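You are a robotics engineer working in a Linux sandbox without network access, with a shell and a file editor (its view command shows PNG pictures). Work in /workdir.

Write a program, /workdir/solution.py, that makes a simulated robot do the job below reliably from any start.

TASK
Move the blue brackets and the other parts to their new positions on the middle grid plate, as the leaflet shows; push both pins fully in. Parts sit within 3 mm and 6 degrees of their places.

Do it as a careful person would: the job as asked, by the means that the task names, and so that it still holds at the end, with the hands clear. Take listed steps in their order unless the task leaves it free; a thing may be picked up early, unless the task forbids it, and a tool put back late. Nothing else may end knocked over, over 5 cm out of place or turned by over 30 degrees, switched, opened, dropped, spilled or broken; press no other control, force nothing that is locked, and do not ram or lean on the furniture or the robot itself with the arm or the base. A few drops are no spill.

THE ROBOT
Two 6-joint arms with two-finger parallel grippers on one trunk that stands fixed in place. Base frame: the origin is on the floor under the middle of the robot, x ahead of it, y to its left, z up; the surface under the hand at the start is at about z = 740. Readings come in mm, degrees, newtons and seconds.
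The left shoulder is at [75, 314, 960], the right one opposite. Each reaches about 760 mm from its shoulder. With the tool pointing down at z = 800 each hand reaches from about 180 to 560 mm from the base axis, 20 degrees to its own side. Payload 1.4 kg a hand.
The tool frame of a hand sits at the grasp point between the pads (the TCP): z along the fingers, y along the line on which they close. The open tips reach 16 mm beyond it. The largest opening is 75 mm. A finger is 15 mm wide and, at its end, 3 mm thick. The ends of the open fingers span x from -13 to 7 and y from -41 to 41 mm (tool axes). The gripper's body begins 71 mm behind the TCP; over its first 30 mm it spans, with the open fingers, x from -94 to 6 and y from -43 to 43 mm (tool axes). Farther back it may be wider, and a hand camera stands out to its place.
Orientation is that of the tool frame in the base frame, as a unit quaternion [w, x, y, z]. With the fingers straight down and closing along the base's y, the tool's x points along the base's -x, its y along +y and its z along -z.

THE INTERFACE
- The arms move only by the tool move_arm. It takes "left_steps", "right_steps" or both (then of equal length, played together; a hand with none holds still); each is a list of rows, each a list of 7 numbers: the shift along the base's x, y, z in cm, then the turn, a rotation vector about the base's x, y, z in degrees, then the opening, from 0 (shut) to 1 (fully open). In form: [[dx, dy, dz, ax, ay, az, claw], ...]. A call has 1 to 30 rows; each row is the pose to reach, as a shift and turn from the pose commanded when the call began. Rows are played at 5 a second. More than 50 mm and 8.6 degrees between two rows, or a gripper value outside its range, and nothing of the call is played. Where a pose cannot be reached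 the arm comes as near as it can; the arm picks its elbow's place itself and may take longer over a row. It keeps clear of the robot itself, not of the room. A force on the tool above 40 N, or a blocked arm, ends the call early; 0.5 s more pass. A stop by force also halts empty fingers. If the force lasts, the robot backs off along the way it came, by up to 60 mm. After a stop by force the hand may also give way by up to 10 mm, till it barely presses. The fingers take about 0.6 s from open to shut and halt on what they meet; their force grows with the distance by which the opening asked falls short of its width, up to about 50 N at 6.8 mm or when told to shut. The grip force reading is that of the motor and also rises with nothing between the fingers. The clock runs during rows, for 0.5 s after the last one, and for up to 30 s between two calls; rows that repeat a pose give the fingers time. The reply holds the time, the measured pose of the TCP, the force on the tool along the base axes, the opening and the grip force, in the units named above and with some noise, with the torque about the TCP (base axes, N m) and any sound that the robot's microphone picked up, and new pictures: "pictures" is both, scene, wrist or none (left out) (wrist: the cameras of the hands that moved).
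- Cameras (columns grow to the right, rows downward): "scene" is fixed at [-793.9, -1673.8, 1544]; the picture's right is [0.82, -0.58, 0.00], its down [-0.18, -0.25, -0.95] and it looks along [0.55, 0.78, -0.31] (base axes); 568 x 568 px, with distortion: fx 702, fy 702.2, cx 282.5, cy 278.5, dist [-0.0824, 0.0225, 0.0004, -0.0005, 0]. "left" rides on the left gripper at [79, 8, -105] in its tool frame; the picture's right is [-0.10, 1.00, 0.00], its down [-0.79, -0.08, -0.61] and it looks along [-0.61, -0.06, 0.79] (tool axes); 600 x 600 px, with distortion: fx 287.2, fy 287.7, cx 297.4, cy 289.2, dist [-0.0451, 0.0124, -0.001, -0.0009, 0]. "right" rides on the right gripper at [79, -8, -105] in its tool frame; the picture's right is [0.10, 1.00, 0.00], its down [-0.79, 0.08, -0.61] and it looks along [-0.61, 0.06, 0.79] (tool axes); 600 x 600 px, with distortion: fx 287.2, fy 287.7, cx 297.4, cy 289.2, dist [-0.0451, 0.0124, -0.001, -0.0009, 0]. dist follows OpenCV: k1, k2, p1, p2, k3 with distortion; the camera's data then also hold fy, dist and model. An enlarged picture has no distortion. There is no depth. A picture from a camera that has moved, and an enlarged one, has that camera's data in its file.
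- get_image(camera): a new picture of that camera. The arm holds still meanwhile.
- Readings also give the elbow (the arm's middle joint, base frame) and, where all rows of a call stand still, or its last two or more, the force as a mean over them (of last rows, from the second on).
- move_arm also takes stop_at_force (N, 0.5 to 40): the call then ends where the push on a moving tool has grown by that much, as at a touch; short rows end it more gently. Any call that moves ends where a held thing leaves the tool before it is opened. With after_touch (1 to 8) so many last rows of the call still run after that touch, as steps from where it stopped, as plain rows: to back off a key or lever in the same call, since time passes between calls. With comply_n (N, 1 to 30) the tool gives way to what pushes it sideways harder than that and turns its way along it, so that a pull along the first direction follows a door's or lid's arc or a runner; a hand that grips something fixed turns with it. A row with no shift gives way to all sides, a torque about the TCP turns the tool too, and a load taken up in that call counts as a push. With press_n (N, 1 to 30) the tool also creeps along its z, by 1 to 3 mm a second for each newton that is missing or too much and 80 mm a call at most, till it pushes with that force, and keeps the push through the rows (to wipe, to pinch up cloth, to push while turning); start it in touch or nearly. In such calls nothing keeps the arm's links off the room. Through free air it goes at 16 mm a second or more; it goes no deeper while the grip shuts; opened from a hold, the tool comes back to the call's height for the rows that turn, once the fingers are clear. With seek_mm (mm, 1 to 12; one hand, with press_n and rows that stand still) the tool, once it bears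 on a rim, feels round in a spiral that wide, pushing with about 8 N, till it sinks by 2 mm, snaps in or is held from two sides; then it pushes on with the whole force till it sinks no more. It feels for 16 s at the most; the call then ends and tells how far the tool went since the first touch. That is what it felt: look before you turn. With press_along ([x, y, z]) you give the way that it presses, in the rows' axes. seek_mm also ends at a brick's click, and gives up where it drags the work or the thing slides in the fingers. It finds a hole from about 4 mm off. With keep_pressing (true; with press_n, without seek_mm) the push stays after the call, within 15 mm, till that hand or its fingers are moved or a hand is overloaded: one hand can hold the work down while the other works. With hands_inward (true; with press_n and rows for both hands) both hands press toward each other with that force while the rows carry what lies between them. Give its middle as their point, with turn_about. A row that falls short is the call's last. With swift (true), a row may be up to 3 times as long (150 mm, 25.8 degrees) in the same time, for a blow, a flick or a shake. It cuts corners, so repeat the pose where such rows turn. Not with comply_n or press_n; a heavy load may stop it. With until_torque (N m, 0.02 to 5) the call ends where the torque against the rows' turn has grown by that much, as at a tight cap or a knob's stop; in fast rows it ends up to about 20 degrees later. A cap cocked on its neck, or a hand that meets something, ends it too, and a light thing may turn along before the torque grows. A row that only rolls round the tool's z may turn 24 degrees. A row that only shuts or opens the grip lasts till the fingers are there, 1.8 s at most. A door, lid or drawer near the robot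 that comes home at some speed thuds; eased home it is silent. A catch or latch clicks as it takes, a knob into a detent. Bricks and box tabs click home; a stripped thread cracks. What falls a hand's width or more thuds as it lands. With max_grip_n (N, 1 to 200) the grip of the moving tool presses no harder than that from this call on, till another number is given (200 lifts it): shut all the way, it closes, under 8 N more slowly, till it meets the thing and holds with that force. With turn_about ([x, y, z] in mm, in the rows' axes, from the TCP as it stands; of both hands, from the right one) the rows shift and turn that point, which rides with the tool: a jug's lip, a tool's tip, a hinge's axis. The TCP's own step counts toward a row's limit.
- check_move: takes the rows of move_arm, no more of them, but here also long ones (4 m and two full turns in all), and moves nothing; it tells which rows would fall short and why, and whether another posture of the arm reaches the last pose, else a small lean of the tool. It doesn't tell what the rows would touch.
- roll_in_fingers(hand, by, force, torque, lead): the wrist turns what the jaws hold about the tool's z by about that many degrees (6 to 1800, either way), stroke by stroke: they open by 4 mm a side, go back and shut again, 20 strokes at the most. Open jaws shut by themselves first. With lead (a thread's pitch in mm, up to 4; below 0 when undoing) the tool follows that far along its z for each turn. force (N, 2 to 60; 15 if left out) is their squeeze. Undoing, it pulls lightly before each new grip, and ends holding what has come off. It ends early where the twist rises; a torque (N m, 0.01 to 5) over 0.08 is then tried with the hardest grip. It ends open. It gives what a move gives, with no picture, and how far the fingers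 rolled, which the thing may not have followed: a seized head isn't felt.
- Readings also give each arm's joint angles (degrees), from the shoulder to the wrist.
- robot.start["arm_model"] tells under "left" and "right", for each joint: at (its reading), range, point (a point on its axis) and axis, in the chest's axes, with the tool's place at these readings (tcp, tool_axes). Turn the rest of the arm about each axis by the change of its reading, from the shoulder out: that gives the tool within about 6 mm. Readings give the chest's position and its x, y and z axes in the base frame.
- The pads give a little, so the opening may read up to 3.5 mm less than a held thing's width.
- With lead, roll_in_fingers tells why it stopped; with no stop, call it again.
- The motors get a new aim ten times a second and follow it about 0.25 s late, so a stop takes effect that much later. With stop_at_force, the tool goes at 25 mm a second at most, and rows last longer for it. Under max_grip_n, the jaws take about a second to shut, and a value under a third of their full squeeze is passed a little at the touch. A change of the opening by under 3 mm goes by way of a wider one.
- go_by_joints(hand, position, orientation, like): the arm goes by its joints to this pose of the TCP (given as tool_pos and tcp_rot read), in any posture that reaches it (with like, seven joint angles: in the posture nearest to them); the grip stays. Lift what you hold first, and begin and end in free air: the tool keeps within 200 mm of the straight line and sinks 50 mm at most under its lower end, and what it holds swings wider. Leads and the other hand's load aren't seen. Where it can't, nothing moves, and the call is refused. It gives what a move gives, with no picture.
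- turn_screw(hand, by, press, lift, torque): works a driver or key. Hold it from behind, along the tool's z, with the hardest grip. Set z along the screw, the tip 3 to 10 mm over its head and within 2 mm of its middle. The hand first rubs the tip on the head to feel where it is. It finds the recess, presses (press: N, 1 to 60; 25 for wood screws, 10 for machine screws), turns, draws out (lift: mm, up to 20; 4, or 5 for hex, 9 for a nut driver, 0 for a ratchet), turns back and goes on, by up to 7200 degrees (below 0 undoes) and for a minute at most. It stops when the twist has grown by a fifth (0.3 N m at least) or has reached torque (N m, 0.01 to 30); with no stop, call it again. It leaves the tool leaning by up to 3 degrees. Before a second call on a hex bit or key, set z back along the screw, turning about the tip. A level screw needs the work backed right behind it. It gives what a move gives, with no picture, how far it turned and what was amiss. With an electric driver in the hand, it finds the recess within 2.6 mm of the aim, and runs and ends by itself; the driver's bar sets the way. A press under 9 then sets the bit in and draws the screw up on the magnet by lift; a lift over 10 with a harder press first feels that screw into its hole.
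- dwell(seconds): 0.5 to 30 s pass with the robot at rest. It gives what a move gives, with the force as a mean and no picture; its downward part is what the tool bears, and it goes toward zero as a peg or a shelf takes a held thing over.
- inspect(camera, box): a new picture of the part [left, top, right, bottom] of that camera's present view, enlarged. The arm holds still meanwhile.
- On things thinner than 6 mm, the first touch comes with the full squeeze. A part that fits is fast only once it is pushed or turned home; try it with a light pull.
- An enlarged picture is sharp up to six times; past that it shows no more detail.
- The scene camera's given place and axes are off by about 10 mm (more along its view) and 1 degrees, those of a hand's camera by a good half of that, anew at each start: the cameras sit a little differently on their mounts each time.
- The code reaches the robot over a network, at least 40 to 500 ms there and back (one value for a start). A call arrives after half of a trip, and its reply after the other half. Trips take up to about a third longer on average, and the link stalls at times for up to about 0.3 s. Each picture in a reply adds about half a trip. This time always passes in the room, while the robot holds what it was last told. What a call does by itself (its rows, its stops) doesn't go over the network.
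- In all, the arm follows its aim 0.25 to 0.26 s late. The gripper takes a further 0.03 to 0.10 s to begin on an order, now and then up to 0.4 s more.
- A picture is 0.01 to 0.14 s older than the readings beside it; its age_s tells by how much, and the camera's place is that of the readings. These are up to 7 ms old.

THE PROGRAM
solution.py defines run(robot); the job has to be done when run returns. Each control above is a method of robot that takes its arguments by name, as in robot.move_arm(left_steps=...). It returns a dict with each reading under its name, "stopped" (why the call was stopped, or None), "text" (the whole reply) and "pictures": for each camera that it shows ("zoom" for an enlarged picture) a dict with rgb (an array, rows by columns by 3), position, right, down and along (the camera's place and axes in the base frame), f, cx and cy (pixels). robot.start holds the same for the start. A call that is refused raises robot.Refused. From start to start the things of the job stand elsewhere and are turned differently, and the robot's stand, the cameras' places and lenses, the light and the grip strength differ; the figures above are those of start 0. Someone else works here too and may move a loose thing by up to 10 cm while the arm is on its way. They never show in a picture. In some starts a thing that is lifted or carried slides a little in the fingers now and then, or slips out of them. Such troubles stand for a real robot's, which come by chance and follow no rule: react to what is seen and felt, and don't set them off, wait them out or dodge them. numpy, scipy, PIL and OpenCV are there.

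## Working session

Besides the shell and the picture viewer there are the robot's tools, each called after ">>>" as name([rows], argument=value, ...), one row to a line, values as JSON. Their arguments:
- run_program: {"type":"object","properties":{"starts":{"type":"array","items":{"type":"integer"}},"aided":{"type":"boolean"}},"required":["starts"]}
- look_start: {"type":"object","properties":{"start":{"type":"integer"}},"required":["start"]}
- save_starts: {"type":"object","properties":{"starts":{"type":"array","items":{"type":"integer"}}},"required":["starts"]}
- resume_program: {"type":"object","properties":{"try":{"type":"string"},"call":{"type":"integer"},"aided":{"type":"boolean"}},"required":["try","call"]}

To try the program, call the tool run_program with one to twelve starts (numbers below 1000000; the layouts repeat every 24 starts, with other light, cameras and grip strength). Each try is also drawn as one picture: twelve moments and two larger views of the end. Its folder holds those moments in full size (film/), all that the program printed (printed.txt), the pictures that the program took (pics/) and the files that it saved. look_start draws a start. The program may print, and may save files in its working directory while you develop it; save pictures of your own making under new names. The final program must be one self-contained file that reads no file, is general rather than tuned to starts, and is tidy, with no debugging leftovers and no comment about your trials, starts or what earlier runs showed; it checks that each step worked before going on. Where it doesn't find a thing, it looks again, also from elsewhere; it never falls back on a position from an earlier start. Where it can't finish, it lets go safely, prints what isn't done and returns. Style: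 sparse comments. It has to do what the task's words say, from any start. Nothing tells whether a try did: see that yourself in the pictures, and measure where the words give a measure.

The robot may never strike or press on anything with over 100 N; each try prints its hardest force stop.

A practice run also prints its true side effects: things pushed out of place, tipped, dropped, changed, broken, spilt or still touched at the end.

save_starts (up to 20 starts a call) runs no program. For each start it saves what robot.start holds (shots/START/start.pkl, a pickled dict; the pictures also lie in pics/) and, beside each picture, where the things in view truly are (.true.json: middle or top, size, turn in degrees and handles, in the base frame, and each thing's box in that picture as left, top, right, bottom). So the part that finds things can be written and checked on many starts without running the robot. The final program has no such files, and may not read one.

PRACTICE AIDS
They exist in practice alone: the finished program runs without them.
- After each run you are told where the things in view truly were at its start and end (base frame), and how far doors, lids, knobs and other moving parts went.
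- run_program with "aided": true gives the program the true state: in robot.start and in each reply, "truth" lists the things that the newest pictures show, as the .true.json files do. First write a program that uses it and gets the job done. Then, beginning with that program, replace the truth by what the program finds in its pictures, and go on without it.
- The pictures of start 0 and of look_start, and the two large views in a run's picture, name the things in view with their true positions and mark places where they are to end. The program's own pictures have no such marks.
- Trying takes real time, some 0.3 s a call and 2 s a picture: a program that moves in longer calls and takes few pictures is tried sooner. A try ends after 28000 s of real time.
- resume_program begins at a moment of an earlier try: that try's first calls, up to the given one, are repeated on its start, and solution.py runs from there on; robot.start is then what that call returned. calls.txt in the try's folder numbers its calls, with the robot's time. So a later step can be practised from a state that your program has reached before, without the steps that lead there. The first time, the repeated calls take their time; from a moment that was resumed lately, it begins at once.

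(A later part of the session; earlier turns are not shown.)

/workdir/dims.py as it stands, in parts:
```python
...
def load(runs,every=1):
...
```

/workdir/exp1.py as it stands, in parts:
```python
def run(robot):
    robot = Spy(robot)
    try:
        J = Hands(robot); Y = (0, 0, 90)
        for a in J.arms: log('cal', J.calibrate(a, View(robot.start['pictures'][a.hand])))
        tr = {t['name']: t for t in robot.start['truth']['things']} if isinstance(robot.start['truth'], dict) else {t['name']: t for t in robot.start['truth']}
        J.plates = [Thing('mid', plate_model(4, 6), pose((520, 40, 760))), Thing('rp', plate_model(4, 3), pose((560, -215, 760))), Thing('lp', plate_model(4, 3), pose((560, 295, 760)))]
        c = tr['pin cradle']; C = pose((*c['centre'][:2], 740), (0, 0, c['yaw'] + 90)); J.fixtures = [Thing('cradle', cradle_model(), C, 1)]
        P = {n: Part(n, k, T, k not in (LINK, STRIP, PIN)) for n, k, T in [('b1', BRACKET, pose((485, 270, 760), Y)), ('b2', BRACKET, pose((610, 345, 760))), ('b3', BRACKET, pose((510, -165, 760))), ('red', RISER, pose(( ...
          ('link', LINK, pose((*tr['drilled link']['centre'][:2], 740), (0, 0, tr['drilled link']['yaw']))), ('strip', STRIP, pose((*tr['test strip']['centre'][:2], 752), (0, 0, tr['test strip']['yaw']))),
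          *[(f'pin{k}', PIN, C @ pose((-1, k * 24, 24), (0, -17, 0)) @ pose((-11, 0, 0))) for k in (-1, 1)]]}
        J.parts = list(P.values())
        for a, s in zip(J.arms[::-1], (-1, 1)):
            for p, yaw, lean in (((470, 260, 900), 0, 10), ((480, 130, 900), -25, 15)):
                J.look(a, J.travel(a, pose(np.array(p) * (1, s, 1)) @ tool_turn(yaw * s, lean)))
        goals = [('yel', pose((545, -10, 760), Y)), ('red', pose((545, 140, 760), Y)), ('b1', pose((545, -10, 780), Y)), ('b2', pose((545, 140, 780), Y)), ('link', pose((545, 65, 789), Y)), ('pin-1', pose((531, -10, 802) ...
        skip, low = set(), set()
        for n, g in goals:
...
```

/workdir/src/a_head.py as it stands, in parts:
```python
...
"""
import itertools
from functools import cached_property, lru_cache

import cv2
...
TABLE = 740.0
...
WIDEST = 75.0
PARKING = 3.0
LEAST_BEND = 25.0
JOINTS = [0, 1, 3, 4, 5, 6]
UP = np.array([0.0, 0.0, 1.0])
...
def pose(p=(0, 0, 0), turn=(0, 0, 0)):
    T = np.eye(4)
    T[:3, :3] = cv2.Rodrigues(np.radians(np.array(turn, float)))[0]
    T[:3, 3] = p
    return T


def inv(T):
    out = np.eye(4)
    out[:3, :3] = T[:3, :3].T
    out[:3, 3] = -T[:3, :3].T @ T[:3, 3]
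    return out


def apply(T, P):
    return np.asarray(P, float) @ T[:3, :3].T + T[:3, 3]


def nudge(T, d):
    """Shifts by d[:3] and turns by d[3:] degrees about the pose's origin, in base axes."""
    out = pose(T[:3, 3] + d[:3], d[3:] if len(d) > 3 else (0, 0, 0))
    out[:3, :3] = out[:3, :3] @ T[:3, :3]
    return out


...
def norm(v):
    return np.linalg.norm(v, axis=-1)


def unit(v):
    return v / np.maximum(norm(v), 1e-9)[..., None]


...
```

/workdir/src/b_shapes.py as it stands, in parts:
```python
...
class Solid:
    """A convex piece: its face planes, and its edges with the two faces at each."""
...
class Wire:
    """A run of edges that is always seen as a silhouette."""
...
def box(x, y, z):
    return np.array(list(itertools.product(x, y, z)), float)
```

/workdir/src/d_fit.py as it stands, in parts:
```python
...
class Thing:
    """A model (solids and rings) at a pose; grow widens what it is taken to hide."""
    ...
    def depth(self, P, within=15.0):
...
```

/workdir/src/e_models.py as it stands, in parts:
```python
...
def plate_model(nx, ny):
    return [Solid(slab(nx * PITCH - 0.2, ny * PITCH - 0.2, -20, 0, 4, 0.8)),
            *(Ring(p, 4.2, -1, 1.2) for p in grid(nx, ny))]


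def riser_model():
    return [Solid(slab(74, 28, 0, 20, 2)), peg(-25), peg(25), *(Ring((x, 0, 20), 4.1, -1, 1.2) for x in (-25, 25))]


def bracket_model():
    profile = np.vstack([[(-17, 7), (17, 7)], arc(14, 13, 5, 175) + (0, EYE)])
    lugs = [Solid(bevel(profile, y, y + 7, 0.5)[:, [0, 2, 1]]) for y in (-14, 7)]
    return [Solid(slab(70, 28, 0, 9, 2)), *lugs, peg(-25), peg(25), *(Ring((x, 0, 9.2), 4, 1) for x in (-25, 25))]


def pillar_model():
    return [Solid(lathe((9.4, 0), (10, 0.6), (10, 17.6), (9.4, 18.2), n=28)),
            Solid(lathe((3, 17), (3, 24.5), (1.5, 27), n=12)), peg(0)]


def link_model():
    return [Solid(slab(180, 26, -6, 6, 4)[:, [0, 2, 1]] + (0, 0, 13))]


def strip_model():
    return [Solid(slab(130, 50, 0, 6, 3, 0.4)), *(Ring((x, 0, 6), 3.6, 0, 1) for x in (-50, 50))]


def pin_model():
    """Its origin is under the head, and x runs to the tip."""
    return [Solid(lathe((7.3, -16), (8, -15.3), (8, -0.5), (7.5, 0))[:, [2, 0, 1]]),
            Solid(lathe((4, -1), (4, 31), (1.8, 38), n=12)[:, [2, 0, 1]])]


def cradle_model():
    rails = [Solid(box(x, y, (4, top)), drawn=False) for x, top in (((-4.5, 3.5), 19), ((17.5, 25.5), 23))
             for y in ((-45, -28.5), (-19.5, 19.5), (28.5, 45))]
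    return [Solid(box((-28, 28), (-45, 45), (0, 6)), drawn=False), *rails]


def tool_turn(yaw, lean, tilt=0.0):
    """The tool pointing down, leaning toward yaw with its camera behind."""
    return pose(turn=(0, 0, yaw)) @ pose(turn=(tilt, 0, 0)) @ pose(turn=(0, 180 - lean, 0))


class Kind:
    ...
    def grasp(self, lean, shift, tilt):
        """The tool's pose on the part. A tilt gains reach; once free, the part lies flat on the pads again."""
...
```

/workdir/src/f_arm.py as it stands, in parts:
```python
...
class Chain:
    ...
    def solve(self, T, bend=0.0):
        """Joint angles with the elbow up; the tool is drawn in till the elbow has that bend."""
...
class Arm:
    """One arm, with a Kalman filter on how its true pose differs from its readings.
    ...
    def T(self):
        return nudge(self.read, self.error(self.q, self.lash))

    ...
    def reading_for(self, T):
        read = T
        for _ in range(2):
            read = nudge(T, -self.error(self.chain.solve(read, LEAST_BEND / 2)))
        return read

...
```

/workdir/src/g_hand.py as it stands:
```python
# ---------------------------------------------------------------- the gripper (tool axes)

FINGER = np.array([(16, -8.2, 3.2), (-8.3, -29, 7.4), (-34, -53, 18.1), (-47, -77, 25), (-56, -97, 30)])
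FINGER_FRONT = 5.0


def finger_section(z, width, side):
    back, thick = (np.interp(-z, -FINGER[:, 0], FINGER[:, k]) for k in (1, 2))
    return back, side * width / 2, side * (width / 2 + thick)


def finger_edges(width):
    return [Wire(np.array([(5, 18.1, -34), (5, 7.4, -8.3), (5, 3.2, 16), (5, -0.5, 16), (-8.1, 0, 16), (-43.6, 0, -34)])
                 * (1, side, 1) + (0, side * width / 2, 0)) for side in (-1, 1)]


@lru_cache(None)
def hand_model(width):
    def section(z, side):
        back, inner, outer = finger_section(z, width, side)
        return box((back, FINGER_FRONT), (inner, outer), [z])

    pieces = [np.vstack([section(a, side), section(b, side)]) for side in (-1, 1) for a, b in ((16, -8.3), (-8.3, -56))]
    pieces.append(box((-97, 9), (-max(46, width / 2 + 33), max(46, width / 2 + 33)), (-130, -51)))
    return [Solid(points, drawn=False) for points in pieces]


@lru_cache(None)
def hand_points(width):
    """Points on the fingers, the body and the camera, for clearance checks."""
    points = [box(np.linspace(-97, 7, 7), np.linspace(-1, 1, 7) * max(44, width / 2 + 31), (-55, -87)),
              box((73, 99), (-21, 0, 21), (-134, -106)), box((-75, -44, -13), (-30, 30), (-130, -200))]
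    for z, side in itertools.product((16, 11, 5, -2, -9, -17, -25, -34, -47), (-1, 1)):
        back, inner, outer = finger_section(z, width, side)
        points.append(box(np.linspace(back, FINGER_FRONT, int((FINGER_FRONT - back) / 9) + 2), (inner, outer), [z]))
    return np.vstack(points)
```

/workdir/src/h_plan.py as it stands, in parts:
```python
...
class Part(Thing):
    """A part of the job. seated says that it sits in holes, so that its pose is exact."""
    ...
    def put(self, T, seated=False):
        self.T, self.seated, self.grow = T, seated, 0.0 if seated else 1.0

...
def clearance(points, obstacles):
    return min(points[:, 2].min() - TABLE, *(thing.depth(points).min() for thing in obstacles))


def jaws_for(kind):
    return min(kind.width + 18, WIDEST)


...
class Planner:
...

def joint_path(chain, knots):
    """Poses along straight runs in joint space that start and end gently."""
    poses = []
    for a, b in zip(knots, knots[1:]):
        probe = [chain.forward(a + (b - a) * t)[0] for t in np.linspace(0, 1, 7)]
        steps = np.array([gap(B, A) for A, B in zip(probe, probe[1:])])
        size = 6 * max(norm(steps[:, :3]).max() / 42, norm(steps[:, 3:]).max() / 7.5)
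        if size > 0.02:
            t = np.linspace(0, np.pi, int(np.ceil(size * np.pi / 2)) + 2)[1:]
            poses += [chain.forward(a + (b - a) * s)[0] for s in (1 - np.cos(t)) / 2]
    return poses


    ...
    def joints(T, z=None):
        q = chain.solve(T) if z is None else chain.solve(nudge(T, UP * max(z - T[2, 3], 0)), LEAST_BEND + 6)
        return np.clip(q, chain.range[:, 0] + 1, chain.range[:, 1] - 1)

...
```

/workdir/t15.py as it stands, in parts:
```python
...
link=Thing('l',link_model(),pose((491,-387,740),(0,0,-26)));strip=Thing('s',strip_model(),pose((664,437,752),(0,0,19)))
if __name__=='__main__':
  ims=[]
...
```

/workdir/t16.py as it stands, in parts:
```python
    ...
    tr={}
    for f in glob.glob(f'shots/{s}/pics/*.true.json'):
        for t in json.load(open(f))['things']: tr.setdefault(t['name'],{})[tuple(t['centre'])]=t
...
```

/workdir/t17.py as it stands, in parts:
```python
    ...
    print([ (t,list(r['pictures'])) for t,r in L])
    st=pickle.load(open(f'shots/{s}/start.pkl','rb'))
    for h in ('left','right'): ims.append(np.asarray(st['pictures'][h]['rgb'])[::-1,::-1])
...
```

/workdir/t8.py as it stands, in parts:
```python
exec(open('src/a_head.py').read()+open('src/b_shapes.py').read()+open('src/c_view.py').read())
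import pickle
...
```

```bash
cd /workdir && cp -r src src_v1 && python3 - <<'E'
def sub(f,a,b,cnt=1):
    s=open(f).read(); assert a in s,(f,a); open(f,'w').write(s.replace(a,b,cnt))
sub('src/a_head.py','import itertools\n','import itertools\nfrom collections import namedtuple\n')
sub('src/a_head.py','PARKING = 3.0\n','PARKING, HANDOVER = 3.0, 6.0\n')
sub('src/a_head.py','UP = np','PAD = np.array([-1.5, 0, 10])\nUP = np')
sub('src/e_models.py','box((-28, 28), (-45, 45), (0, 6))','box((-28, 28), (-45, 45), (0, 7))')
s=open('src/e_models.py').read()
i=s.index('def tool_turn(')
open('src/e_models.py','w').write(s[:i])
open('src/g_hand.py','w').write('''# ---------------------------------------------------------------- the gripper (tool axes)

FINGER = np.array([(16, -8.2, 3.2), (-8.3, -29, 7.4), (-34, -53, 18.1), (-47, -77, 25), (-56, -97, 30)])
FINGER_FRONT = 5.0
CAMERA_BOX = (73, 99), (-21, 21), (-134, -106)
WRIST_BOX = (-75, -13), (-30, 30), (-230, -130)


def tool_turn(yaw, lean, tilt=0.0):
    """The tool pointing down, leaning toward yaw with its camera behind."""
    return pose(turn=(0, 0, yaw)) @ pose(turn=(tilt, 0, 0)) @ pose(turn=(0, 180 - lean, 0))


def finger_section(z, width, side):
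    back, thick = (np.interp(-z, -FINGER[:, 0], FINGER[:, k]) for k in (1, 2))
    return back, side * width / 2, side * (width / 2 + thick)


def finger_edges(width):
    return [Wire(np.array([(5, 18.1, -34), (5, 7.4, -8.3), (5, 3.2, 16), (5, -0.5, 16), (-8.1, 0, 16), (-43.6, 0, -34)])
                 * (1, side, 1) + (0, side * width / 2, 0)) for side in (-1, 1)]


@lru_cache(None)
def hand_model(width, whole=False):
    """The fingers and the body that the hand's camera sees; if whole, the camera and the wrist too."""
    def section(z, side):
        back, inner, outer = finger_section(z, width, side)
        return box((back, FINGER_FRONT), (inner, outer), [z])

    pieces = [np.vstack([section(a, side), section(b, side)]) for side in (-1, 1) for a, b in ((16, -8.3), (-8.3, -56))]
    pieces.append(box((-97, 9), (-max(46, width / 2 + 33), max(46, width / 2 + 33)), (-130, -51)))
    if whole:
        pieces += [box(*CAMERA_BOX), box((9, 73), (-21, 21), (-150, -115)), box(*WRIST_BOX)]
    return [Solid(points, drawn=False) for points in pieces]


@lru_cache(None)
def hand_points(width):
    """Points on the fingers, the body and the camera, for clearance checks."""
    points = [box(np.linspace(-97, 7, 7), np.linspace(-1, 1, 7) * max(44, width / 2 + 31), (-55, -87)),
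              *(box(*(np.linspace(*ends, 3) for ends in size)) for size in (CAMERA_BOX, WRIST_BOX))]
    for z, side in itertools.product((16, 11, 5, -2, -9, -17, -25, -34, -47), (-1, 1)):
        back, inner, outer = finger_section(z, width, side)
        points.append(box(np.linspace(back, FINGER_FRONT, int((FINGER_FRONT - back) / 9) + 2), (inner, outer), [z]))
    return np.vstack(points)


# ---------------------------------------------------------------- grasps

Grasp = namedtuple("Grasp", "cost width opening taking holding")
Grasp.__doc__ = "The tool's pose on a part as it takes it, and once the part lies flat on the pads."
ACROSS = {"x": pose(turn=(0, 0, 90)), "y": pose(), "z": pose(turn=(90, 0, 0))}


class Kind:
    """A sort of part: its shape and the grasps that it allows.

    sides is how low the fingertips go on it and where its flanks end; lead is the way out of
    its seat, mates are the points that meet the seat, turns the poses that look the same.
    pinches, as (axis, width, spots), are other places to take it by when it lies askew.
    """

    def __init__(self, model, width, sides, lead, mates, pinches, shifts=(0,), tilts=(0,), play=2.5,
                 turns=((0, 0, 0), (0, 0, 180))):
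        self.model, self.width, self.sides, self.pinches, self.play = model, width, sides, pinches, play
        self.lead, self.mates = np.array(lead, float), np.array(mates, float)
        self.turns = [pose(turn=turn) for turn in turns]
        self.grasps = [Grasp(((lean - 8) / 28) ** 2 + ((shift - shifts[0]) / 28) ** 2 + abs(tilt) / 4 + 2 * (tilt != 0),
                             width, min(width + 18, WIDEST), self.upright(lean, shift, tilt), self.upright(lean, shift, 0))
                       for lean, shift, tilt in itertools.product(range(-35, 51, 5), shifts, tilts)]
        self.grasps.sort(key=lambda grasp: grasp.cost)
        solids = [piece for piece in model if isinstance(piece, Solid)]
        self.corners = np.vstack([solid.points for solid in solids])
        self.points = np.vstack([np.linspace(a, b, int(norm(b - a) / 9) + 2) for solid in solids
                                 for a, b in solid.ends if norm(b - a) > 2.2])
        self.points = np.unique(np.round(self.points / 2) * 2, axis=0)
        self.centre = (self.corners.min(0) + self.corners.max(0)) / 2

    def upright(self, lean, shift, tilt):
        G = tool_turn(0, lean, tilt)
        G[:3, 3] = (shift, 0, 0) - apply(G, PAD)
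        G[2, 3] += self.sides[0] - apply(G, box((-8.2, 5), (-self.width / 2, self.width / 2), [16]))[:, 2].min()
        G[:3, 3] -= G[:3, 1] * (G[:3, 1] @ (G[:3, 3] - (shift, 0, np.mean(self.sides))))
        return G

    def meets(self, G, opening):
        hand = Thing("hand", hand_model(opening), G)
        return hand.depth(self.points, 2).min() < 0 or Thing("", self.model, inv(G)).depth(hand_points(opening), 2).min() < 0.5

    @cached_property
    def all_grasps(self):
        grasps = list(self.grasps)
        for axis, width, spots in self.pinches:
            opening = min(width + 14, WIDEST)
            for spot, angle, flip, shallow in itertools.product(spots, range(0, 360, 15), (0, 180), (0, 3)):
                at = pose(spot) @ ACROSS[axis] @ pose(turn=(0, angle, 0)) @ pose(turn=(0, 0, flip))
                G = at @ pose(-PAD - shallow * UP)
                if not (self.meets(G, width + 3) or self.meets(G, opening)):
                    cost = 2 + shallow / 3 + norm(spot - self.centre) / 30 + 4 * (opening < width + 8)
                    grasps += [Grasp(cost + abs(tilt) / 8, width, opening, at @ pose(turn=(tilt, 0, 0)) @ inv(at) @ G, G)
                               for tilt in (0, -16, 16)]
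        return sorted(grasps, key=lambda grasp: grasp.cost)


TILTS = (0, -7, 7, -11, 11, -14, 14, -17, 17)
PEGS = [(-25, 0, -10), (25, 0, -10)]
RISER = Kind(riser_model(), 28, (5, 20), (0, 0, 10), PEGS,
             [("y", 28, box((0, 22), [0], (7, 13))), ("z", 20, box((0, 11), (-6, 6), [10]))], (0, -12, 12), TILTS)
BRACKET = Kind(bracket_model(), 28, (7, 30), (0, 0, 10), PEGS,
               [("y", 28, [(0, 0, 12), (0, 0, 20), (0, 0, 29), (26, 0, 4.5)]), ("z", 9, box([29], (-11, 11), [4.5])),
                ("z", 37, box([0], (-9, 9), [18.5])), ("x", 29, box([0], (-9, 9), [22])),
                ("x", 70, box([0], (-6, 6), [4.5]))])
PILLAR = Kind(pillar_model(), 20, (3.5, 18), (0, 0, 10), [(0, 0, -10)],
              [("y", 20, box([0], [0], (3, 9, 15))), ("y", 8, [(0, 0, -7)])], turns=[(0, 0, a) for a in range(0, 360, 15)])
LINK = Kind(link_model(), 12, (9, 26), (0, 0, 28), [(-75, 0, 0), (75, 0, 0)],
            [("y", 12, box((0, 40), [0], (9, 17))), ("z", 26, box((0, 25, 45), (-1.5, 1.5), [13]))],
            (0, -12, 12, -24, 24, -34, 34), play=2.0)
STRIP = Kind(strip_model(), 50, (-6, 6), (0, 0, 9), [(-50, 0, 0), (50, 0, 0)],
             [("y", 50, box((0, 20, 40), [0], (3, 5))), ("z", 6, [*box((0, 35), (-15, 15), [3]), (52, 0, 3)])],
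             (0, -15, 15, -30, 30, -45, 45), TILTS)
PIN = Kind(pin_model(), 16, (-5, 5), (-38, 0, 0), [(38, 0, 0)],
           [("y", 16, [(-8, 0, 0)]), ("y", 8, box((12, 22), [0], [0]))], (-12.5,), turns=[(a, 0, 0) for a in range(0, 360, 10)])


''')
s=open('src/h_plan.py').read()
i=s.index('def jaws_for('); j=s.index('def joint_path(')
s=s[:i]+'''def approach(tool):
    """The steepest way to and from this tool pose that stays between the pads."""
    return unit(UP - tool[2, 1] * tool[:3, 1] - 0.8 * abs(tool[2, 1]) * tool[:3, 2])


def stance_cost(arm, tool, opening, away, obstacles):
    """How awkward it is to work at this tool pose and to leave it by the shift away."""
    ends = tool, nudge(tool, away)
    if min(arm.chain.slack(arm.chain.solve(T)) for T in ends) < -6:
        return np.inf
    points = hand_points(opening)
    tips = points[:, 2] > -3
    depths = [TABLE - apply(tool, points)[:, 2]]
    if depths[0].max() > 0:
        return np.inf
    room = min(clearance(apply(tool, points[tips]), obstacles) + 1, clearance(apply(tool, points[~tips]), obstacles) - 2)
    if room < 1 or clearance(apply(ends[1], points), obstacles) < 1:
        return np.inf
    slack = min(arm.chain.slack(arm.chain.solve(arm.reading_for(T))) for T in ends)
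    return 3 * np.exp(-slack / 4) + 3 * np.exp(-(room - 1) / 1.5) + tool[2, 1] ** 2 if slack > 0 else np.inf


def best_stance(arm, kind, T, G, opening, obstacles, seat):
    """The cheapest of the part's equal poses for this grasp, with its cost; seat if it is put there."""
    options = [option for option in (T @ turn for turn in kind.turns) if (option @ G)[2, 2] < -0.15]
    options.sort(key=lambda option: (option @ G)[2, 1] ** 2 - min(arm.chain.slack(arm.chain.solve(option @ G)), 25) / 50)
    best = np.inf, T
    for option in options[:5]:
        away = option[:3, :3] @ (kind.lead + 10 * unit(kind.lead)) if seat else 22 * approach(option @ G)
        cost = stance_cost(arm, option @ G, opening, away, obstacles)
        best = min(best, (cost, option), key=lambda result: result[0])
    return best


def hands_apart(first, width, second, opening):
    """Whether two hands at these poses keep clear of each other."""
    return min(Thing("hand", hand_model(w, True), inv(B) @ A).depth(hand_points(v), 5).min()
               for A, w, B, v in ((first, width, second, opening), (second, opening, first, width))) > 3.5


@lru_cache(None)
def offering_turns(arm):
    """Tool poses between the arms, in which this arm has room to spare in all joints."""
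    turns = itertools.product(range(0, 360, 20), range(-30, 91, 15), range(-75, 76, 15))
    poses = (pose(MEETING) @ tool_turn(*turn) for turn in turns)
    return [(T, slack) for T in poses for slack in [arm.chain.slack(arm.chain.solve(T))] if slack > 10]


Meeting = namedtuple("Meeting", "taker grasp T")


class Planner:
    """Chooses hands and grasps for a move, by way of a parking place or a hand-over if need be."""

    def __init__(self, arms, part, goal, stations, obstacles):
        self.arms, self.part, self.kind, self.obstacles = arms, part, part.kind, obstacles
        self.goal, self.stations, self.known = goal, stations, {}

    def stance(self, arm, T, G, opening, seat):
        key = arm.hand, T.tobytes(), G.tobytes(), opening, seat
        if key not in self.known:
            self.known[key] = best_stance(arm, self.kind, T, G, opening, self.obstacles, seat)
        return self.known[key]

    def take(self, T, limit, detours):
        """The best way to pick the part up at T, as (cost, arm, grasp, pose), if any is under limit."""
        best = None
        for grasps in (self.kind.grasps, self.kind.all_grasps if detours > 1 else ()) if False else [self.kind.grasps]:
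            pass
        return best


'''+s[j:]
open('src/h_plan.py','w').write(s)
E
```

```text
(no output)
```

```bash
cd /workdir && python3 - <<'E'
def sub(f,a,b,cnt=1):
    s=open(f).read(); assert a in s,(f,a); open(f,'w').write(s.replace(a,b,cnt))
sub('src/a_head.py','PAD = np','MEETING = np.array([400.0, 0, 880])\nPAD = np')
sub('src/g_hand.py','''        self.turns = [pose(turn=turn) for turn in turns]
''','')
sub('src/g_hand.py','''        self.centre = (self.corners.min(0) + self.corners.max(0)) / 2
''','''        self.centre = (self.corners.min(0) + self.corners.max(0)) / 2
        self.turns = [pose(self.centre, turn) @ pose(-self.centre) for turn in turns]
''')
sub('src/g_hand.py','''                 turns=((0, 0, 0), (0, 0, 180))):''','''                 turns=FLIPS[:2]):''')
sub('src/g_hand.py','''ACROSS = {''','''FLIPS = [(0, 0, 0), (0, 0, 180), (180, 0, 0), (0, 180, 0)]
ACROSS = {''')
sub('src/g_hand.py','play=2.0)','play=2.0, turns=FLIPS)')
sub('src/g_hand.py','-45, 45), TILTS)','-45, 45), TILTS, turns=FLIPS)')
s=open('src/h_plan.py').read()
i=s.index('def stance_cost('); j=s.index('def joint_path(')
s=s[:i]+'''def stance_cost(arm, tool, opening, away, obstacles):
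    """How awkward it is to work at this tool pose and to leave it by the shift away."""
    ends, points = (tool, nudge(tool, away)), hand_points(opening)
    tips, there = points[:, 2] > -3, apply(tool, points)
    if there[:, 2].min() < TABLE or min(arm.chain.slack(arm.chain.solve(T)) for T in ends) < -6:
        return np.inf
    room = min(clearance(there[tips], obstacles) + 1, clearance(there[~tips], obstacles) - 2)
    if room < 1 or min(clearance(there + away * k, obstacles) for k in (0.4, 1)) < 0.5:
        return np.inf
    slack = min(arm.chain.slack(arm.chain.solve(arm.reading_for(T))) for T in ends)
    return 3 * np.exp(-slack / 4) + 3 * np.exp(-(room - 1) / 1.5) + tool[2, 1] ** 2 if slack > 0 else np.inf


def best_stance(arm, kind, T, G, opening, obstacles, seat):
    """The cheapest of the part's equal poses for this grasp, with its cost; seat if it is put there."""
    options = [(option, tool) for option in (T @ turn for turn in kind.turns) for tool in [option @ G] if tool[2, 2] < -0.2]
    options.sort(key=lambda pair: pair[1][2, 1] ** 2 - min(arm.chain.slack(arm.chain.solve(pair[1])), 25) / 50)
    best = np.inf, T
    for option, tool in options[:4]:
        away = T[:3, :3] @ (kind.lead + 10 * unit(kind.lead)) if seat else 24 * approach(tool)
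        cost = stance_cost(arm, tool, opening, away, obstacles)
        if cost < best[0] and (seat or not kind.meets(inv(option) @ nudge(tool, away / 2), opening)):
            best = cost, option
    return best


def hands_apart(first, second, rel):
    """Whether two hands with these openings keep clear, the second being at rel from the first."""
    return all(Thing("hand", hand_model(a, True), T).depth(hand_points(b), 4).min() > 3
               for a, b, T in ((first, second, inv(rel)), (second, first, rel)))


@lru_cache(None)
def offering_poses(arm):
    """Tool poses between the arms at which this arm has room to spare in all joints."""
    turns = itertools.product(range(0, 360, 20), range(-30, 91, 15), range(-75, 76, 15))
    poses = [pose(MEETING) @ tool_turn(*turn) for turn in turns]
    return np.array([T for T in poses if arm.chain.slack(arm.chain.solve(T)) > 12])


Meeting = namedtuple("Meeting", "taker grasp tool")


class Planner:
    """Chooses hands and grasps for a move, by way of a parking place or a hand-over if need be."""

    def __init__(self, arms, kind, goal, stations, obstacles):
        self.arms, self.kind, self.obstacles = arms, kind, obstacles
        self.goal, self.stations, self.known = goal, stations, {}

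    def stance(self, arm, T, G, opening, seat):
        key = arm.hand, T.tobytes(), G.tobytes(), opening, seat
        if key not in self.known:
            self.known[key] = best_stance(arm, self.kind, T, G, opening, self.obstacles, seat)
        return self.known[key]

    def first_step(self, T):
        """The arm, the grasp and the pose by which to pick the part up, or None."""
        return self.take(T, self.kind.grasps, 14, 1)[1] or self.take(T, self.kind.all_grasps, 28, 2)[1]

    def take(self, T, grasps, limit, detours):
        best = limit, None
        for grasp, arm in itertools.product(grasps, self.arms):
            if grasp.cost < best[0]:
                cost, at = self.stance(arm, T, grasp.taking, grasp.opening, False)
                if cost + grasp.cost < best[0]:
                    rest, step = self.onward(arm, grasp, best[0] - cost - grasp.cost, detours)
                    if step is not None:
                        best = cost + grasp.cost + rest, (arm, grasp, at)
        return best

    def onward(self, arm, grasp, limit, detours):
        """The cost and the next step with the part in hand: a pose to put it at, a meeting, or None."""
        best = limit, None
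        cost = self.stance(arm, self.goal, grasp.holding, grasp.opening, True)[0]
        if cost < limit:
            best = cost, self.goal
        for rest, station in self.parking if detours > 0 and PARKING < best[0] else ():
            if rest < best[0]:
                cost = rest + self.stance(arm, station, grasp.holding, grasp.opening, True)[0]
                best = (cost, station) if cost < best[0] else best
        for rest, taker, second in self.receiving if detours > 1 and HANDOVER < best[0] else ():
            if rest < best[0] - 1 and taker is not arm:
                tool = self.meet(arm, grasp, taker, second)
                if tool is not None:
                    return rest, Meeting(taker, second, tool)
        return best

    @cached_property
    def parking(self):
        routes = [(self.take(station, self.kind.grasps, 6, 0), station) for station in self.stations]
        return sorted(((PARKING + cost, station) for (cost, step), station in routes if step), key=lambda r: r[0])

    @cached_property
    def receiving(self):
        """Grasps in which a hand can take the part over and get it to its goal, cheapest first."""
        options = []
        for grasp, arm in itertools.product(self.kind.all_grasps, self.arms):
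            if grasp.cost < 3.2 and np.allclose(grasp.taking, grasp.holding):
                rest, step = self.onward(arm, grasp, 9, 1)
                if step is not None:
                    options += [(HANDOVER + grasp.cost + rest, arm, grasp._replace(holding=turn @ grasp.holding))
                                for turn in self.kind.turns[::len(self.kind.turns) // 12 or 1]]
        return sorted(options, key=lambda option: option[0])

    def meet(self, giver, first, taker, second):
        """Where the giver holds the part out so that the taker can come at it, or None."""
        rel = inv(first.holding) @ second.holding
        if rel[2, 2] > 0.5 or not all(
                hands_apart(first.width, second.opening, rel @ pose(-back * UP))
                and hands_apart(first.opening, second.width, pose(back * UP) @ rel) for back in (0, 15)):
            return None
        A = offering_poses(giver)
        B = A @ rel
        wrists = [T[:, :3, :3] @ arm.chain.wrist + T[:, :3, 3] for arm, T in ((giver, A), (taker, B))]
        apart = (wrists[0] - wrists[1])[:, 1] * np.sign(giver.home[1, 3])
        for k in np.argsort(-apart + 120 * np.maximum(A[:, 2, 2], B[:, 2, 2])):
            if apart[k] > 150 and B[k, 2, 2] < 0.1 and all(
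                    arm.chain.slack(arm.chain.solve(T @ pose(-back * UP))) > 9
                    and clearance(apply(T, hand_points(WIDEST)), self.obstacles) > 12
                    for arm, T, back in ((taker, B[k], 0), (taker, B[k], 80), (giver, A[k], 60))):
                return A[k]
        return None


'''+s[j:]
open('src/h_plan.py','w').write(s)
E
cat > t20.py <<'E'
exec(open('lab.py').read())
import sys
class R: pass
def desc(G): 
    ax='xyz'[np.abs(G[:3,1]).argmax()]
    return f"{ax} lean{np.degrees(np.arctan2(G[0,2],-G[2,2])):.0f} z{np.round(G[:3,2],1)} at{apply(G,PAD).round()}"
Y=(0,0,90);M=pose((520,40,760))
def scene(s,upto=None):
    r=R();r.start=pickle.load(open(f'shots/{s}/start.pkl','rb'));A=[Arm(r,h) for h in('left','right')]
    tr={}
    for f in glob.glob(f'shots/{s}/pics/*.true.json'):
        for t in json.load(open(f))['things']: tr.setdefault(t['name'],{})[tuple(t['centre'])]=t
    one=lambda n:list(tr[n].values())[0]
    fixed=[Thing('mid',plate_model(4,6),M),Thing('rp',plate_model(4,3),pose((560,-215,760))),Thing('lp',plate_model(4,3),pose((560,295,760)))]
    c=one('pin cradle');C=pose((*c['centre'][:2],740),(0,0,c['yaw']+90));fixed.append(Thing('cradle',cradle_model(),C))
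    P={n:Part(n,k,T,True) for n,k,T in[('b1',BRACKET,pose((485,270,760),Y)),('b2',BRACKET,pose((610,345,760))),('b3',BRACKET,pose((510,-165,760))),('red',RISER,pose((635,-240,760),Y)),('yel',RISER,pose((610,245,760))),('p1',PILLAR,pose((485,-265,760))),('p2',PILLAR,pose((535,-265,760))),
      ('link',LINK,pose((*one('drilled link')['centre'][:2],740),(0,0,one('drilled link')['yaw']))),('strip',STRIP,pose((*one('test strip')['centre'][:2],752),(0,0,one('test strip')['yaw']))),
      *[(f'pin{k}',PIN,C@pose((-1,k*24,24),(0,-17,0))@pose((-11,0,0))) for k in(-1,1)]]}
    for n,g in goals:
        if n==upto or upto is None: break
        P[n].put(g,True)
    return A,fixed,P
goals=[('yel',pose((545,-10,760),Y)),('red',pose((545,140,760),Y)),('b1',pose((545,-10,780),Y)),('b2',pose((545,140,780),Y)),('link',pose((545,65,789),Y)),('pin-1',pose((531,-10,802))),('pin1',pose((531,140,802))),('b3',pose((470,-85,760))),('p2',pose((445,115,760))),('p1',pose((445,15,760))),('strip',pose((445,65,778),Y))]
def stations(p,obs):
    st=[]
    if p.kind in(RISER,BRACKET): st=[pose((x,y,760),Y) for x in(445,495) for y in(-60,-10,40,90)]+[pose((470,y,760)) for y in(-85,-35,15,65)]
    if p.kind is PILLAR: st=[pose((445,y,760)) for y in(-85,-35,65,165)]
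    if p.kind is LINK: st=[pose((470,y,760),Y) for y in(0,40)]
    return [T for T in st if min(o.depth(apply(T,p.kind.points)).min() for o in obs if isinstance(o,Part))>5]
def route(A,p,g,obs,verbose=True):
    t=time.time();out=[];T=p.T
    pl=Planner(A,p.kind,g,stations(p,obs),obs)
    while True:
        res=pl.first_step(T)
        if res is None: return False,'NO PLAN %.1f'%(time.time()-t)
        arm,gr,at=res;tool=at@gr.taking
        out.append(f"{arm.hand[0]} c{gr.cost:.1f} {desc(gr.taking)} down{np.degrees(np.arccos(-tool[2,2])):.0f} bend{arm.chain.solve(tool)[2]-13.8:.0f}")
        c,step=pl.onward(arm,gr,28,2)
        if isinstance(step,Meeting):
            arm,gr=step.taker,step.grasp;out.append(f"MEET {desc(gr.holding)}");c,step=pl.onward(arm,gr,28,1)
        if step is g: return True,' | '.join(out)+' %.1fs'%(time.time()-t)
        out.append(f'park{step[:2,3]}');T=step
if __name__=='__main__':
  for s in map(int,sys.argv[1:]):
    for n,g in goals:
        A,fixed,P=scene(s,n);p=P[n]
        if s!=int(sys.argv[1]) and p.kind not in(LINK,STRIP,PIN): continue
        print(s,n,route(A,p,g,fixed+[x for x in P.values() if x is not p])[1])
E
python3 t20.py 0 2 5
```

```text
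0 yel l c1.9 y lean45 z[ 0.7  0.  -0.7] at[-12.   0.  14.] down45 bend87 8.3s
0 red r c5.7 y lean21 z[ 0.3 -0.2 -0.9] at[ 0.  1. 16.] down24 bend32 | park[445. -10.] | l c0.4 y lean25 z[ 0.4  0.  -0.9] at[ 0.  0. 13.] down25 bend64 7.7s
0 b1 l c1.7 y lean45 z[ 0.7  0.  -0.7] at[ 0.  0. 16.] down45 bend70 3.1s
0 b2 l c0.6 y lean30 z[ 0.5  0.  -0.9] at[ 0.  0. 15.] down30 bend60 0.1s
0 link r c2.4 y lean50 z[ 0.8  0.  -0.6] at[-12.   0.  18.] down50 bend122 3.6s
0 pin-1 l c0.2 y lean20 z[ 0.3  0.  -0.9] at[-12.   0.   3.] down37 bend109 0.4s
0 pin1 l c0.1 y lean15 z[ 0.3  0.  -1. ] at[-12.   0.   2.] down32 bend96 0.4s
0 b3 r c0.1 y lean15 z[ 0.3  0.  -1. ] at[ 0.  0. 14.] down15 bend66 0.1s
0 p2 r c0.6 y lean30 z[ 0.5  0.  -0.9] at[ 0.  0. 12.] down30 bend88 2.5s
0 p1 r c0.1 y lean15 z[ 0.3  0.  -1. ] at[ 0.  0. 11.] down15 bend82 0.8s
0 strip l c1.3 y lean40 z[ 0.6  0.  -0.8] at[0. 0. 3.] down40 bend48 0.1s
2 link r c2.4 y lean50 z[ 0.8  0.  -0.6] at[-12.   0.  18.] down50 bend110 4.0s
2 pin-1 l c0.2 y lean20 z[ 0.3  0.  -0.9] at[-12.   0.   3.] down37 bend111 0.4s
2 pin1 l c0.1 y lean15 z[ 0.3  0.  -1. ] at[-12.   0.   2.] down32 bend101 0.4s
2 strip l c4.8 y lean50 z[ 0.8  0.  -0.6] at[-45.   0.   3.] down50 bend27 1.0s
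5 link r c2.4 y lean50 z[ 0.8  0.  -0.6] at[-12.   0.  18.] down50 bend134 3.6s
5 pin-1 l c0.2 y lean20 z[ 0.3  0.  -0.9] at[-12.   0.   3.] down37 bend113 0.4s
5 pin1 l c0.1 y lean15 z[ 0.3  0.  -1. ] at[-12.   0.   2.] down32 bend98 0.3s
5 strip l c2.5 y lean50 z[ 0.8  0.  -0.6] at[-15.   0.   3.] down50 bend39 0.2s
```

```bash
cd /workdir && python3 - <<'E'
def sub(f,a,b,cnt=1):
    s=open(f).read(); assert a in s,(f,a); open(f,'w').write(s.replace(a,b,cnt))
sub('src/h_plan.py','''        return self.take(T, self.kind.grasps, 14, 1)[1] or self.take(T, self.kind.all_grasps, 28, 2)[1]
''','''        return (self.take(T, self.kind.grasps, PARKING + 1.5, 0)[1] or self.take(T, self.kind.grasps, 13, 1)[1]
                or self.take(T, self.kind.all_grasps, 28, 2)[1])
''')
E
cat > t21.py <<'E'
exec(open('t20.py').read().split("if __name__")[0])
rng=np.random.default_rng(int(sys.argv[1]))
REST={RISER:[(41,0,0),(-41,0,0),(90,0,0),(-90,0,0),(90,0,0),(180,0,0)],BRACKET:[(43,0,0),(-43,0,0),(90,0,0),(-90,0,0),(90,0,0),(0,135,0)],PILLAR:[(90,0,0)],LINK:[(90,0,0)],STRIP:[(0,0,0)],PIN:[(0,7,0)]}
for n,g in goals:
    if len(sys.argv)>3 and n not in sys.argv[3:]: continue
    for k in range(int(sys.argv[2])):
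        A,fixed,P=scene(int(rng.integers(24)),n);p=P[n];obs=fixed+[x for x in P.values() if x is not p]
        for _ in range(200):
            f=rng.random()**2;xy=p.T[:2,3]*(1-f)+g[:2,3]*f+rng.normal(0,20,2)
            yaw=np.degrees(np.arctan2(p.T[1,0],p.T[0,0]))+rng.normal(0,25 if p.kind not in(PILLAR,PIN) else 120)
            rest=REST[p.kind][rng.integers(len(REST[p.kind]))]
            T=pose((*xy,0),(0,0,yaw))@pose(turn=rest)
            z=760 if any(pl.depth(np.array([[*apply(T,p.kind.centre)[:2],750]]))[0]<0 for pl in fixed[:3]) else 740
            T[2,3]=z-apply(T,p.kind.corners)[:,2].min()
            if min(o.depth(apply(T,p.kind.points)).min() for o in obs)>-1.2: break
        p.put(T);ok,msg=route(A,p,g,obs)
        print(n,T[:3,3].round(),rest,round(yaw),msg,flush=True)
E
(python3 t21.py 1 4 yel red b1 b2 b3 > o1.txt 2>&1 &) ; timeout 560 python3 t21.py 2 4 link pin-1 pin1 p1 p2 strip > o2.txt 2>&1; sleep 15; cat o1.txt o2.txt | sed 's/z\[[^]]*\]//g; s/  */ /g' | cut -c1-200
```

```text
yel [558. -11. 774.] (-90, 0, 0) 23 r c2.3 z lean90 at[ 0. -6. 10.] down45 bend74 | MEET y lean-45 at[22. 0. 13.] 20.5s
yel [577. 78. 774.] (90, 0, 0) 7 l c2.4 z lean-90 at[11. -6. 10.] down30 bend50 | MEET y lean20 at[-12. 0. 13.] 15.3s
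yel [576. 168. 774.] (90, 0, 0) -12 l c2.4 z lean-90 at[11. -6. 10.] down30 bend72 | MEET y lean20 at[-12. 0. 13.] 16.4s
yel [568. 127. 774.] (90, 0, 0) 25 l c2.4 z lean-90 at[11. -6. 10.] down30 bend54 | MEET y lean20 at[-12. 0. 13.] 17.6s
red [ 653. -161. 780.] (180, 0, 0) 81 r c4.7 y lean165 at[22. 0. 7.] down22 bend31 | MEET y lean5 at[-12. 0. 12.] 10.3s
red [573. 69. 774.] (-90, 0, 0) 49 r c2.4 z lean-90 at[11. 6. 10.] down45 bend56 | MEET y lean-0 at[-12. 0. 11.] 11.9s
red [573. -97. 769.] (41, 0, 0) 88 r c2.4 z lean-90 at[11. -6. 10.] down55 bend101 | MEET y lean15 at[-12. 0. 13.] 13.2s
red [ 614. -141. 780.] (180, 0, 0) 77 r c2.1 y lean150 at[0. 0. 7.] down30 bend32 | MEET y lean45 at[22. 0. 13.] 13.5s
b1 [505. 238. 791.] (0, 135, 0) 113 l c2.1 y lean105 at[ 0. 0. 12.] down30 bend89 | MEET y lean-45 at[26. 0. 5.] 13.0s
b1 [531. 65. 774.] (90, 0, 0) 96 l c2.3 z lean90 at[ 0. -9. 18.] down45 bend56 | MEET y lean-45 at[26. 0. 5.] 10.0s
link [ 451. -396. 746.] (90, 0, 0) 53 r c2.0 z lean63 at[ 0. -2. 13.] down0 bend73 | MEET y lean15 at[-24. 0. 17.] 11.7s
link [ 525. -193. 766.] (90, 0, 0) -4 r c3.8 z lean90 at[24. -4. 13.] down15 bend55 | MEET y lean20 at[ 0. -0. 17.] 9.8s
link [ 512. -276. 766.] (90, 0, 0) -39 r c2.0 z lean63 at[ 0. -2. 13.] down0 bend54 | MEET y lean15 at[-24. 0. 17.] 11.4s
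link [ 511. -324. 746.] (90, 0, 0) -6 r c2.0 z lean63 at[ 0. -2. 13.] down0 bend46 | MEET y lean15 at[-24. 0. 17.] 8.0s
pin-1 [377. 393. 748.] (0, 7, 0) -167 l c3.0 y lean180 at[12. 0. -3.] down7 bend105 | MEET y lean30 at[-12. 0. 3.] 4.1s
pin-1 [491. 347. 768.] (0, 7, 0) -38 l c0.2 y lean20 at[-12. 0. 3.] down13 bend79 0.3s
pin-1 [525. 56. 768.] (0, 7, 0) 122 NO PLAN 5.2
pin-1 [470. 290. 768.] (0, 7, 0) -107 l c0.2 y lean20 at[-12. 0. 3.] down13 bend77 0.3s
pin1 [356. 394. 748.] (0, 7, 0) 173 l c3.0 y lean180 at[12. 0. -3.] down7 bend111 | MEET y lean30 at[-12. 0. 3.] 4.0s
pin1 [423. 387. 748.] (0, 7, 0) -64 l c0.1 y lean15 at[-12. 0. 2.] down8 bend93 0.2s
pin1 [411. 388. 748.] (0, 7, 0) 185 l c3.0 y lean180 at[12. 0. -3.] down7 bend96 | MEET y lean30 at[-12. 0. 3.] 3.2s
pin1 [432. 379. 748.] (0, 7, 0) -114 l c0.0 y lean5 at[-12. 0. 2.] down10 bend85 0.2s
p2 [ 520. -268. 770.] (90, 0, 0) -109 r c5.2 y lean45 at[-2. 1. 17.] down43 bend111 13.7s
p2 [ 557. -238. 770.] (90, 0, 0) -100 r c2.4 y lean-35 at[ 0. 0. 12.] down55 bend110 0.1s
p2 [ 538. -281. 770.] (90, 0, 0) -27 r c2.2 y lean50 at[ 0. 0. 12.] down42 bend62 0.1s
p2 [ 526. -279. 770.] (90, 0, 0) -81 r c3.0 y lean45 at[-2. 0. 11.] down47 bend109 8.7s
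p1 [ 465. -152. 770.] (90, 0, 0) 109 l c2.0 y lean120 at[0. 0. 9.] down33 bend36 | MEET x lean-0 at[ 0. 0. 12.] 15.5s
p1 [ 534. -258. 770.] (90, 0, 0) -55 r c2.4 y lean-35 at[ 0. 0. 12.] down55 bend111 0.0s
p1 [ 503. -275. 770.] (90, 0, 0) 42 r c3.2 y lean60 at[-3. 0. 16.] down41 bend27 20.7s
p1 [473. -58. 770.] (90, 0, 0) -116 r c5.2 y lean45 at[-2. -1. 17.] down43 bend75 5.7s
strip [691. 448. 740.] (0, 0, 0) -33 NO PLAN 2.0
strip [463. 120. 760.] (0, 0, 0) -15 l c6.4 y lean15 at[-45. -1. 4.] down17 bend90 2.8s
strip [503. 477. 740.] (0, 0, 0) -53 l c3.1 y lean0 at[-0. 0. 8.] down0 bend59 1.2s
strip [653. 455. 740.] (0, 0, 0) -8 NO PLAN 2.0
```

```bash
cd /workdir && ls && wc -l src/*.py && cat build.py devtail.py
```

```text
build.py
devlib.py
devtail.py
dims.py
exp1.py
fing.py
fix.pkl
kin.py
lab.py
lag.py
loc.pkl
mont.py
o1.txt
o2.txt
pics
runs
shots
solution.py
src
src_v1
start0
t1.py
t10.py
t11.py
t12.py
t13.py
t14.py
t15.py
t16.py
t17.py
t18.py
t19.py
t2.py
t20.py
t21.py
t3.py
t4.py
t5.py
t6.py
t7.py
t8.py
t9.py
vis0.py
   73 src/a_head.py
  117 src/b_shapes.py
   61 src/c_view.py
  140 src/d_fit.py
   50 src/e_models.py
  162 src/f_arm.py
  126 src/g_hand.py
  191 src/h_plan.py
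  189 src/j_hands.py
 1109 total
import glob,sys,re
src=''.join(open(f).read() for f in sorted(glob.glob('/workdir/src/[a-z]_*.py')))
if len(sys.argv)>1:
    out=src+open('/workdir/devtail.py').read()+open(sys.argv[1]).read()
else:
    out=''.join(l for l in src.splitlines(True) if not l.rstrip().endswith('#dev')).rstrip()+'\n'
open('/workdir/solution.py','w').write(out)
compile(out,'solution.py','exec');print(len(out.splitlines()),'lines')
import pickle, time
np.set_printoptions(precision=1, suppress=True, linewidth=170)
LOG = []
SHOTS = []
def log(*a):
    LOG.append(' '.join(str(x) for x in a))
def shot(job, arm, view):
    im = (255 * (view.rgb / 255) ** .7).astype(np.uint8)
    im = cv2.resize(im, None, fx=1.5, fy=1.5, interpolation=cv2.INTER_CUBIC)
    o = Outline(view, job.plates + job.parts, [job.hand(arm)] + job.fixtures, np.zeros(3), 5)
    if len(o.uv):
        off, w = o.measure(view, 2.5)
        for p, f, ww in zip(o.uv, off, w):
            q = (p + .5) * 1.5 - .5
            cv2.circle(im, (int(q[0] * 16), int(q[1] * 16)), 10, (0, 255, 0) if ww > 0 and abs(f) < .8 else (255, 0, 255), -1, cv2.LINE_AA, 4)
    im = np.ascontiguousarray(im[::-1, ::-1, ::-1])
    SHOTS.append(1)
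    cv2.putText(im, str(len(SHOTS)), (160, 230), 0, 1, (255, 255, 255), 2)
    cv2.imwrite(f's{len(SHOTS):03d}.jpg', im, [1, 88])
    LOG.append(f'   [shot {len(SHOTS)}]')
class Spy:
    def __init__(s, robot):
        s.robot, s.start, s.Refused, s.calls = robot, robot.start, robot.Refused, []
    def __getattr__(s, name):
        def call(**kw):
            r = getattr(s.robot, name)(**kw)
            s.calls.append((name, kw, {k: v for k, v in r.items() if k != 'pictures'}, list(r.get('pictures', {}))))
            if r.get('stopped') or 'heard' in r['text'] or 'sound' in r['text']:
                LOG.append(f'   !! call {len(s.calls)} ' + str(r.get('stopped'))[:150] + ' | ' + ' '.join(l for l in r['text'].split('\n') if 'heard' in l or 'sound' in l))
            return r
        return call
def finish(spy):
    open('log.txt', 'w').write('\n'.join(LOG) + '\n')
    pickle.dump(spy.calls, open('calls.pkl', 'wb'))
```

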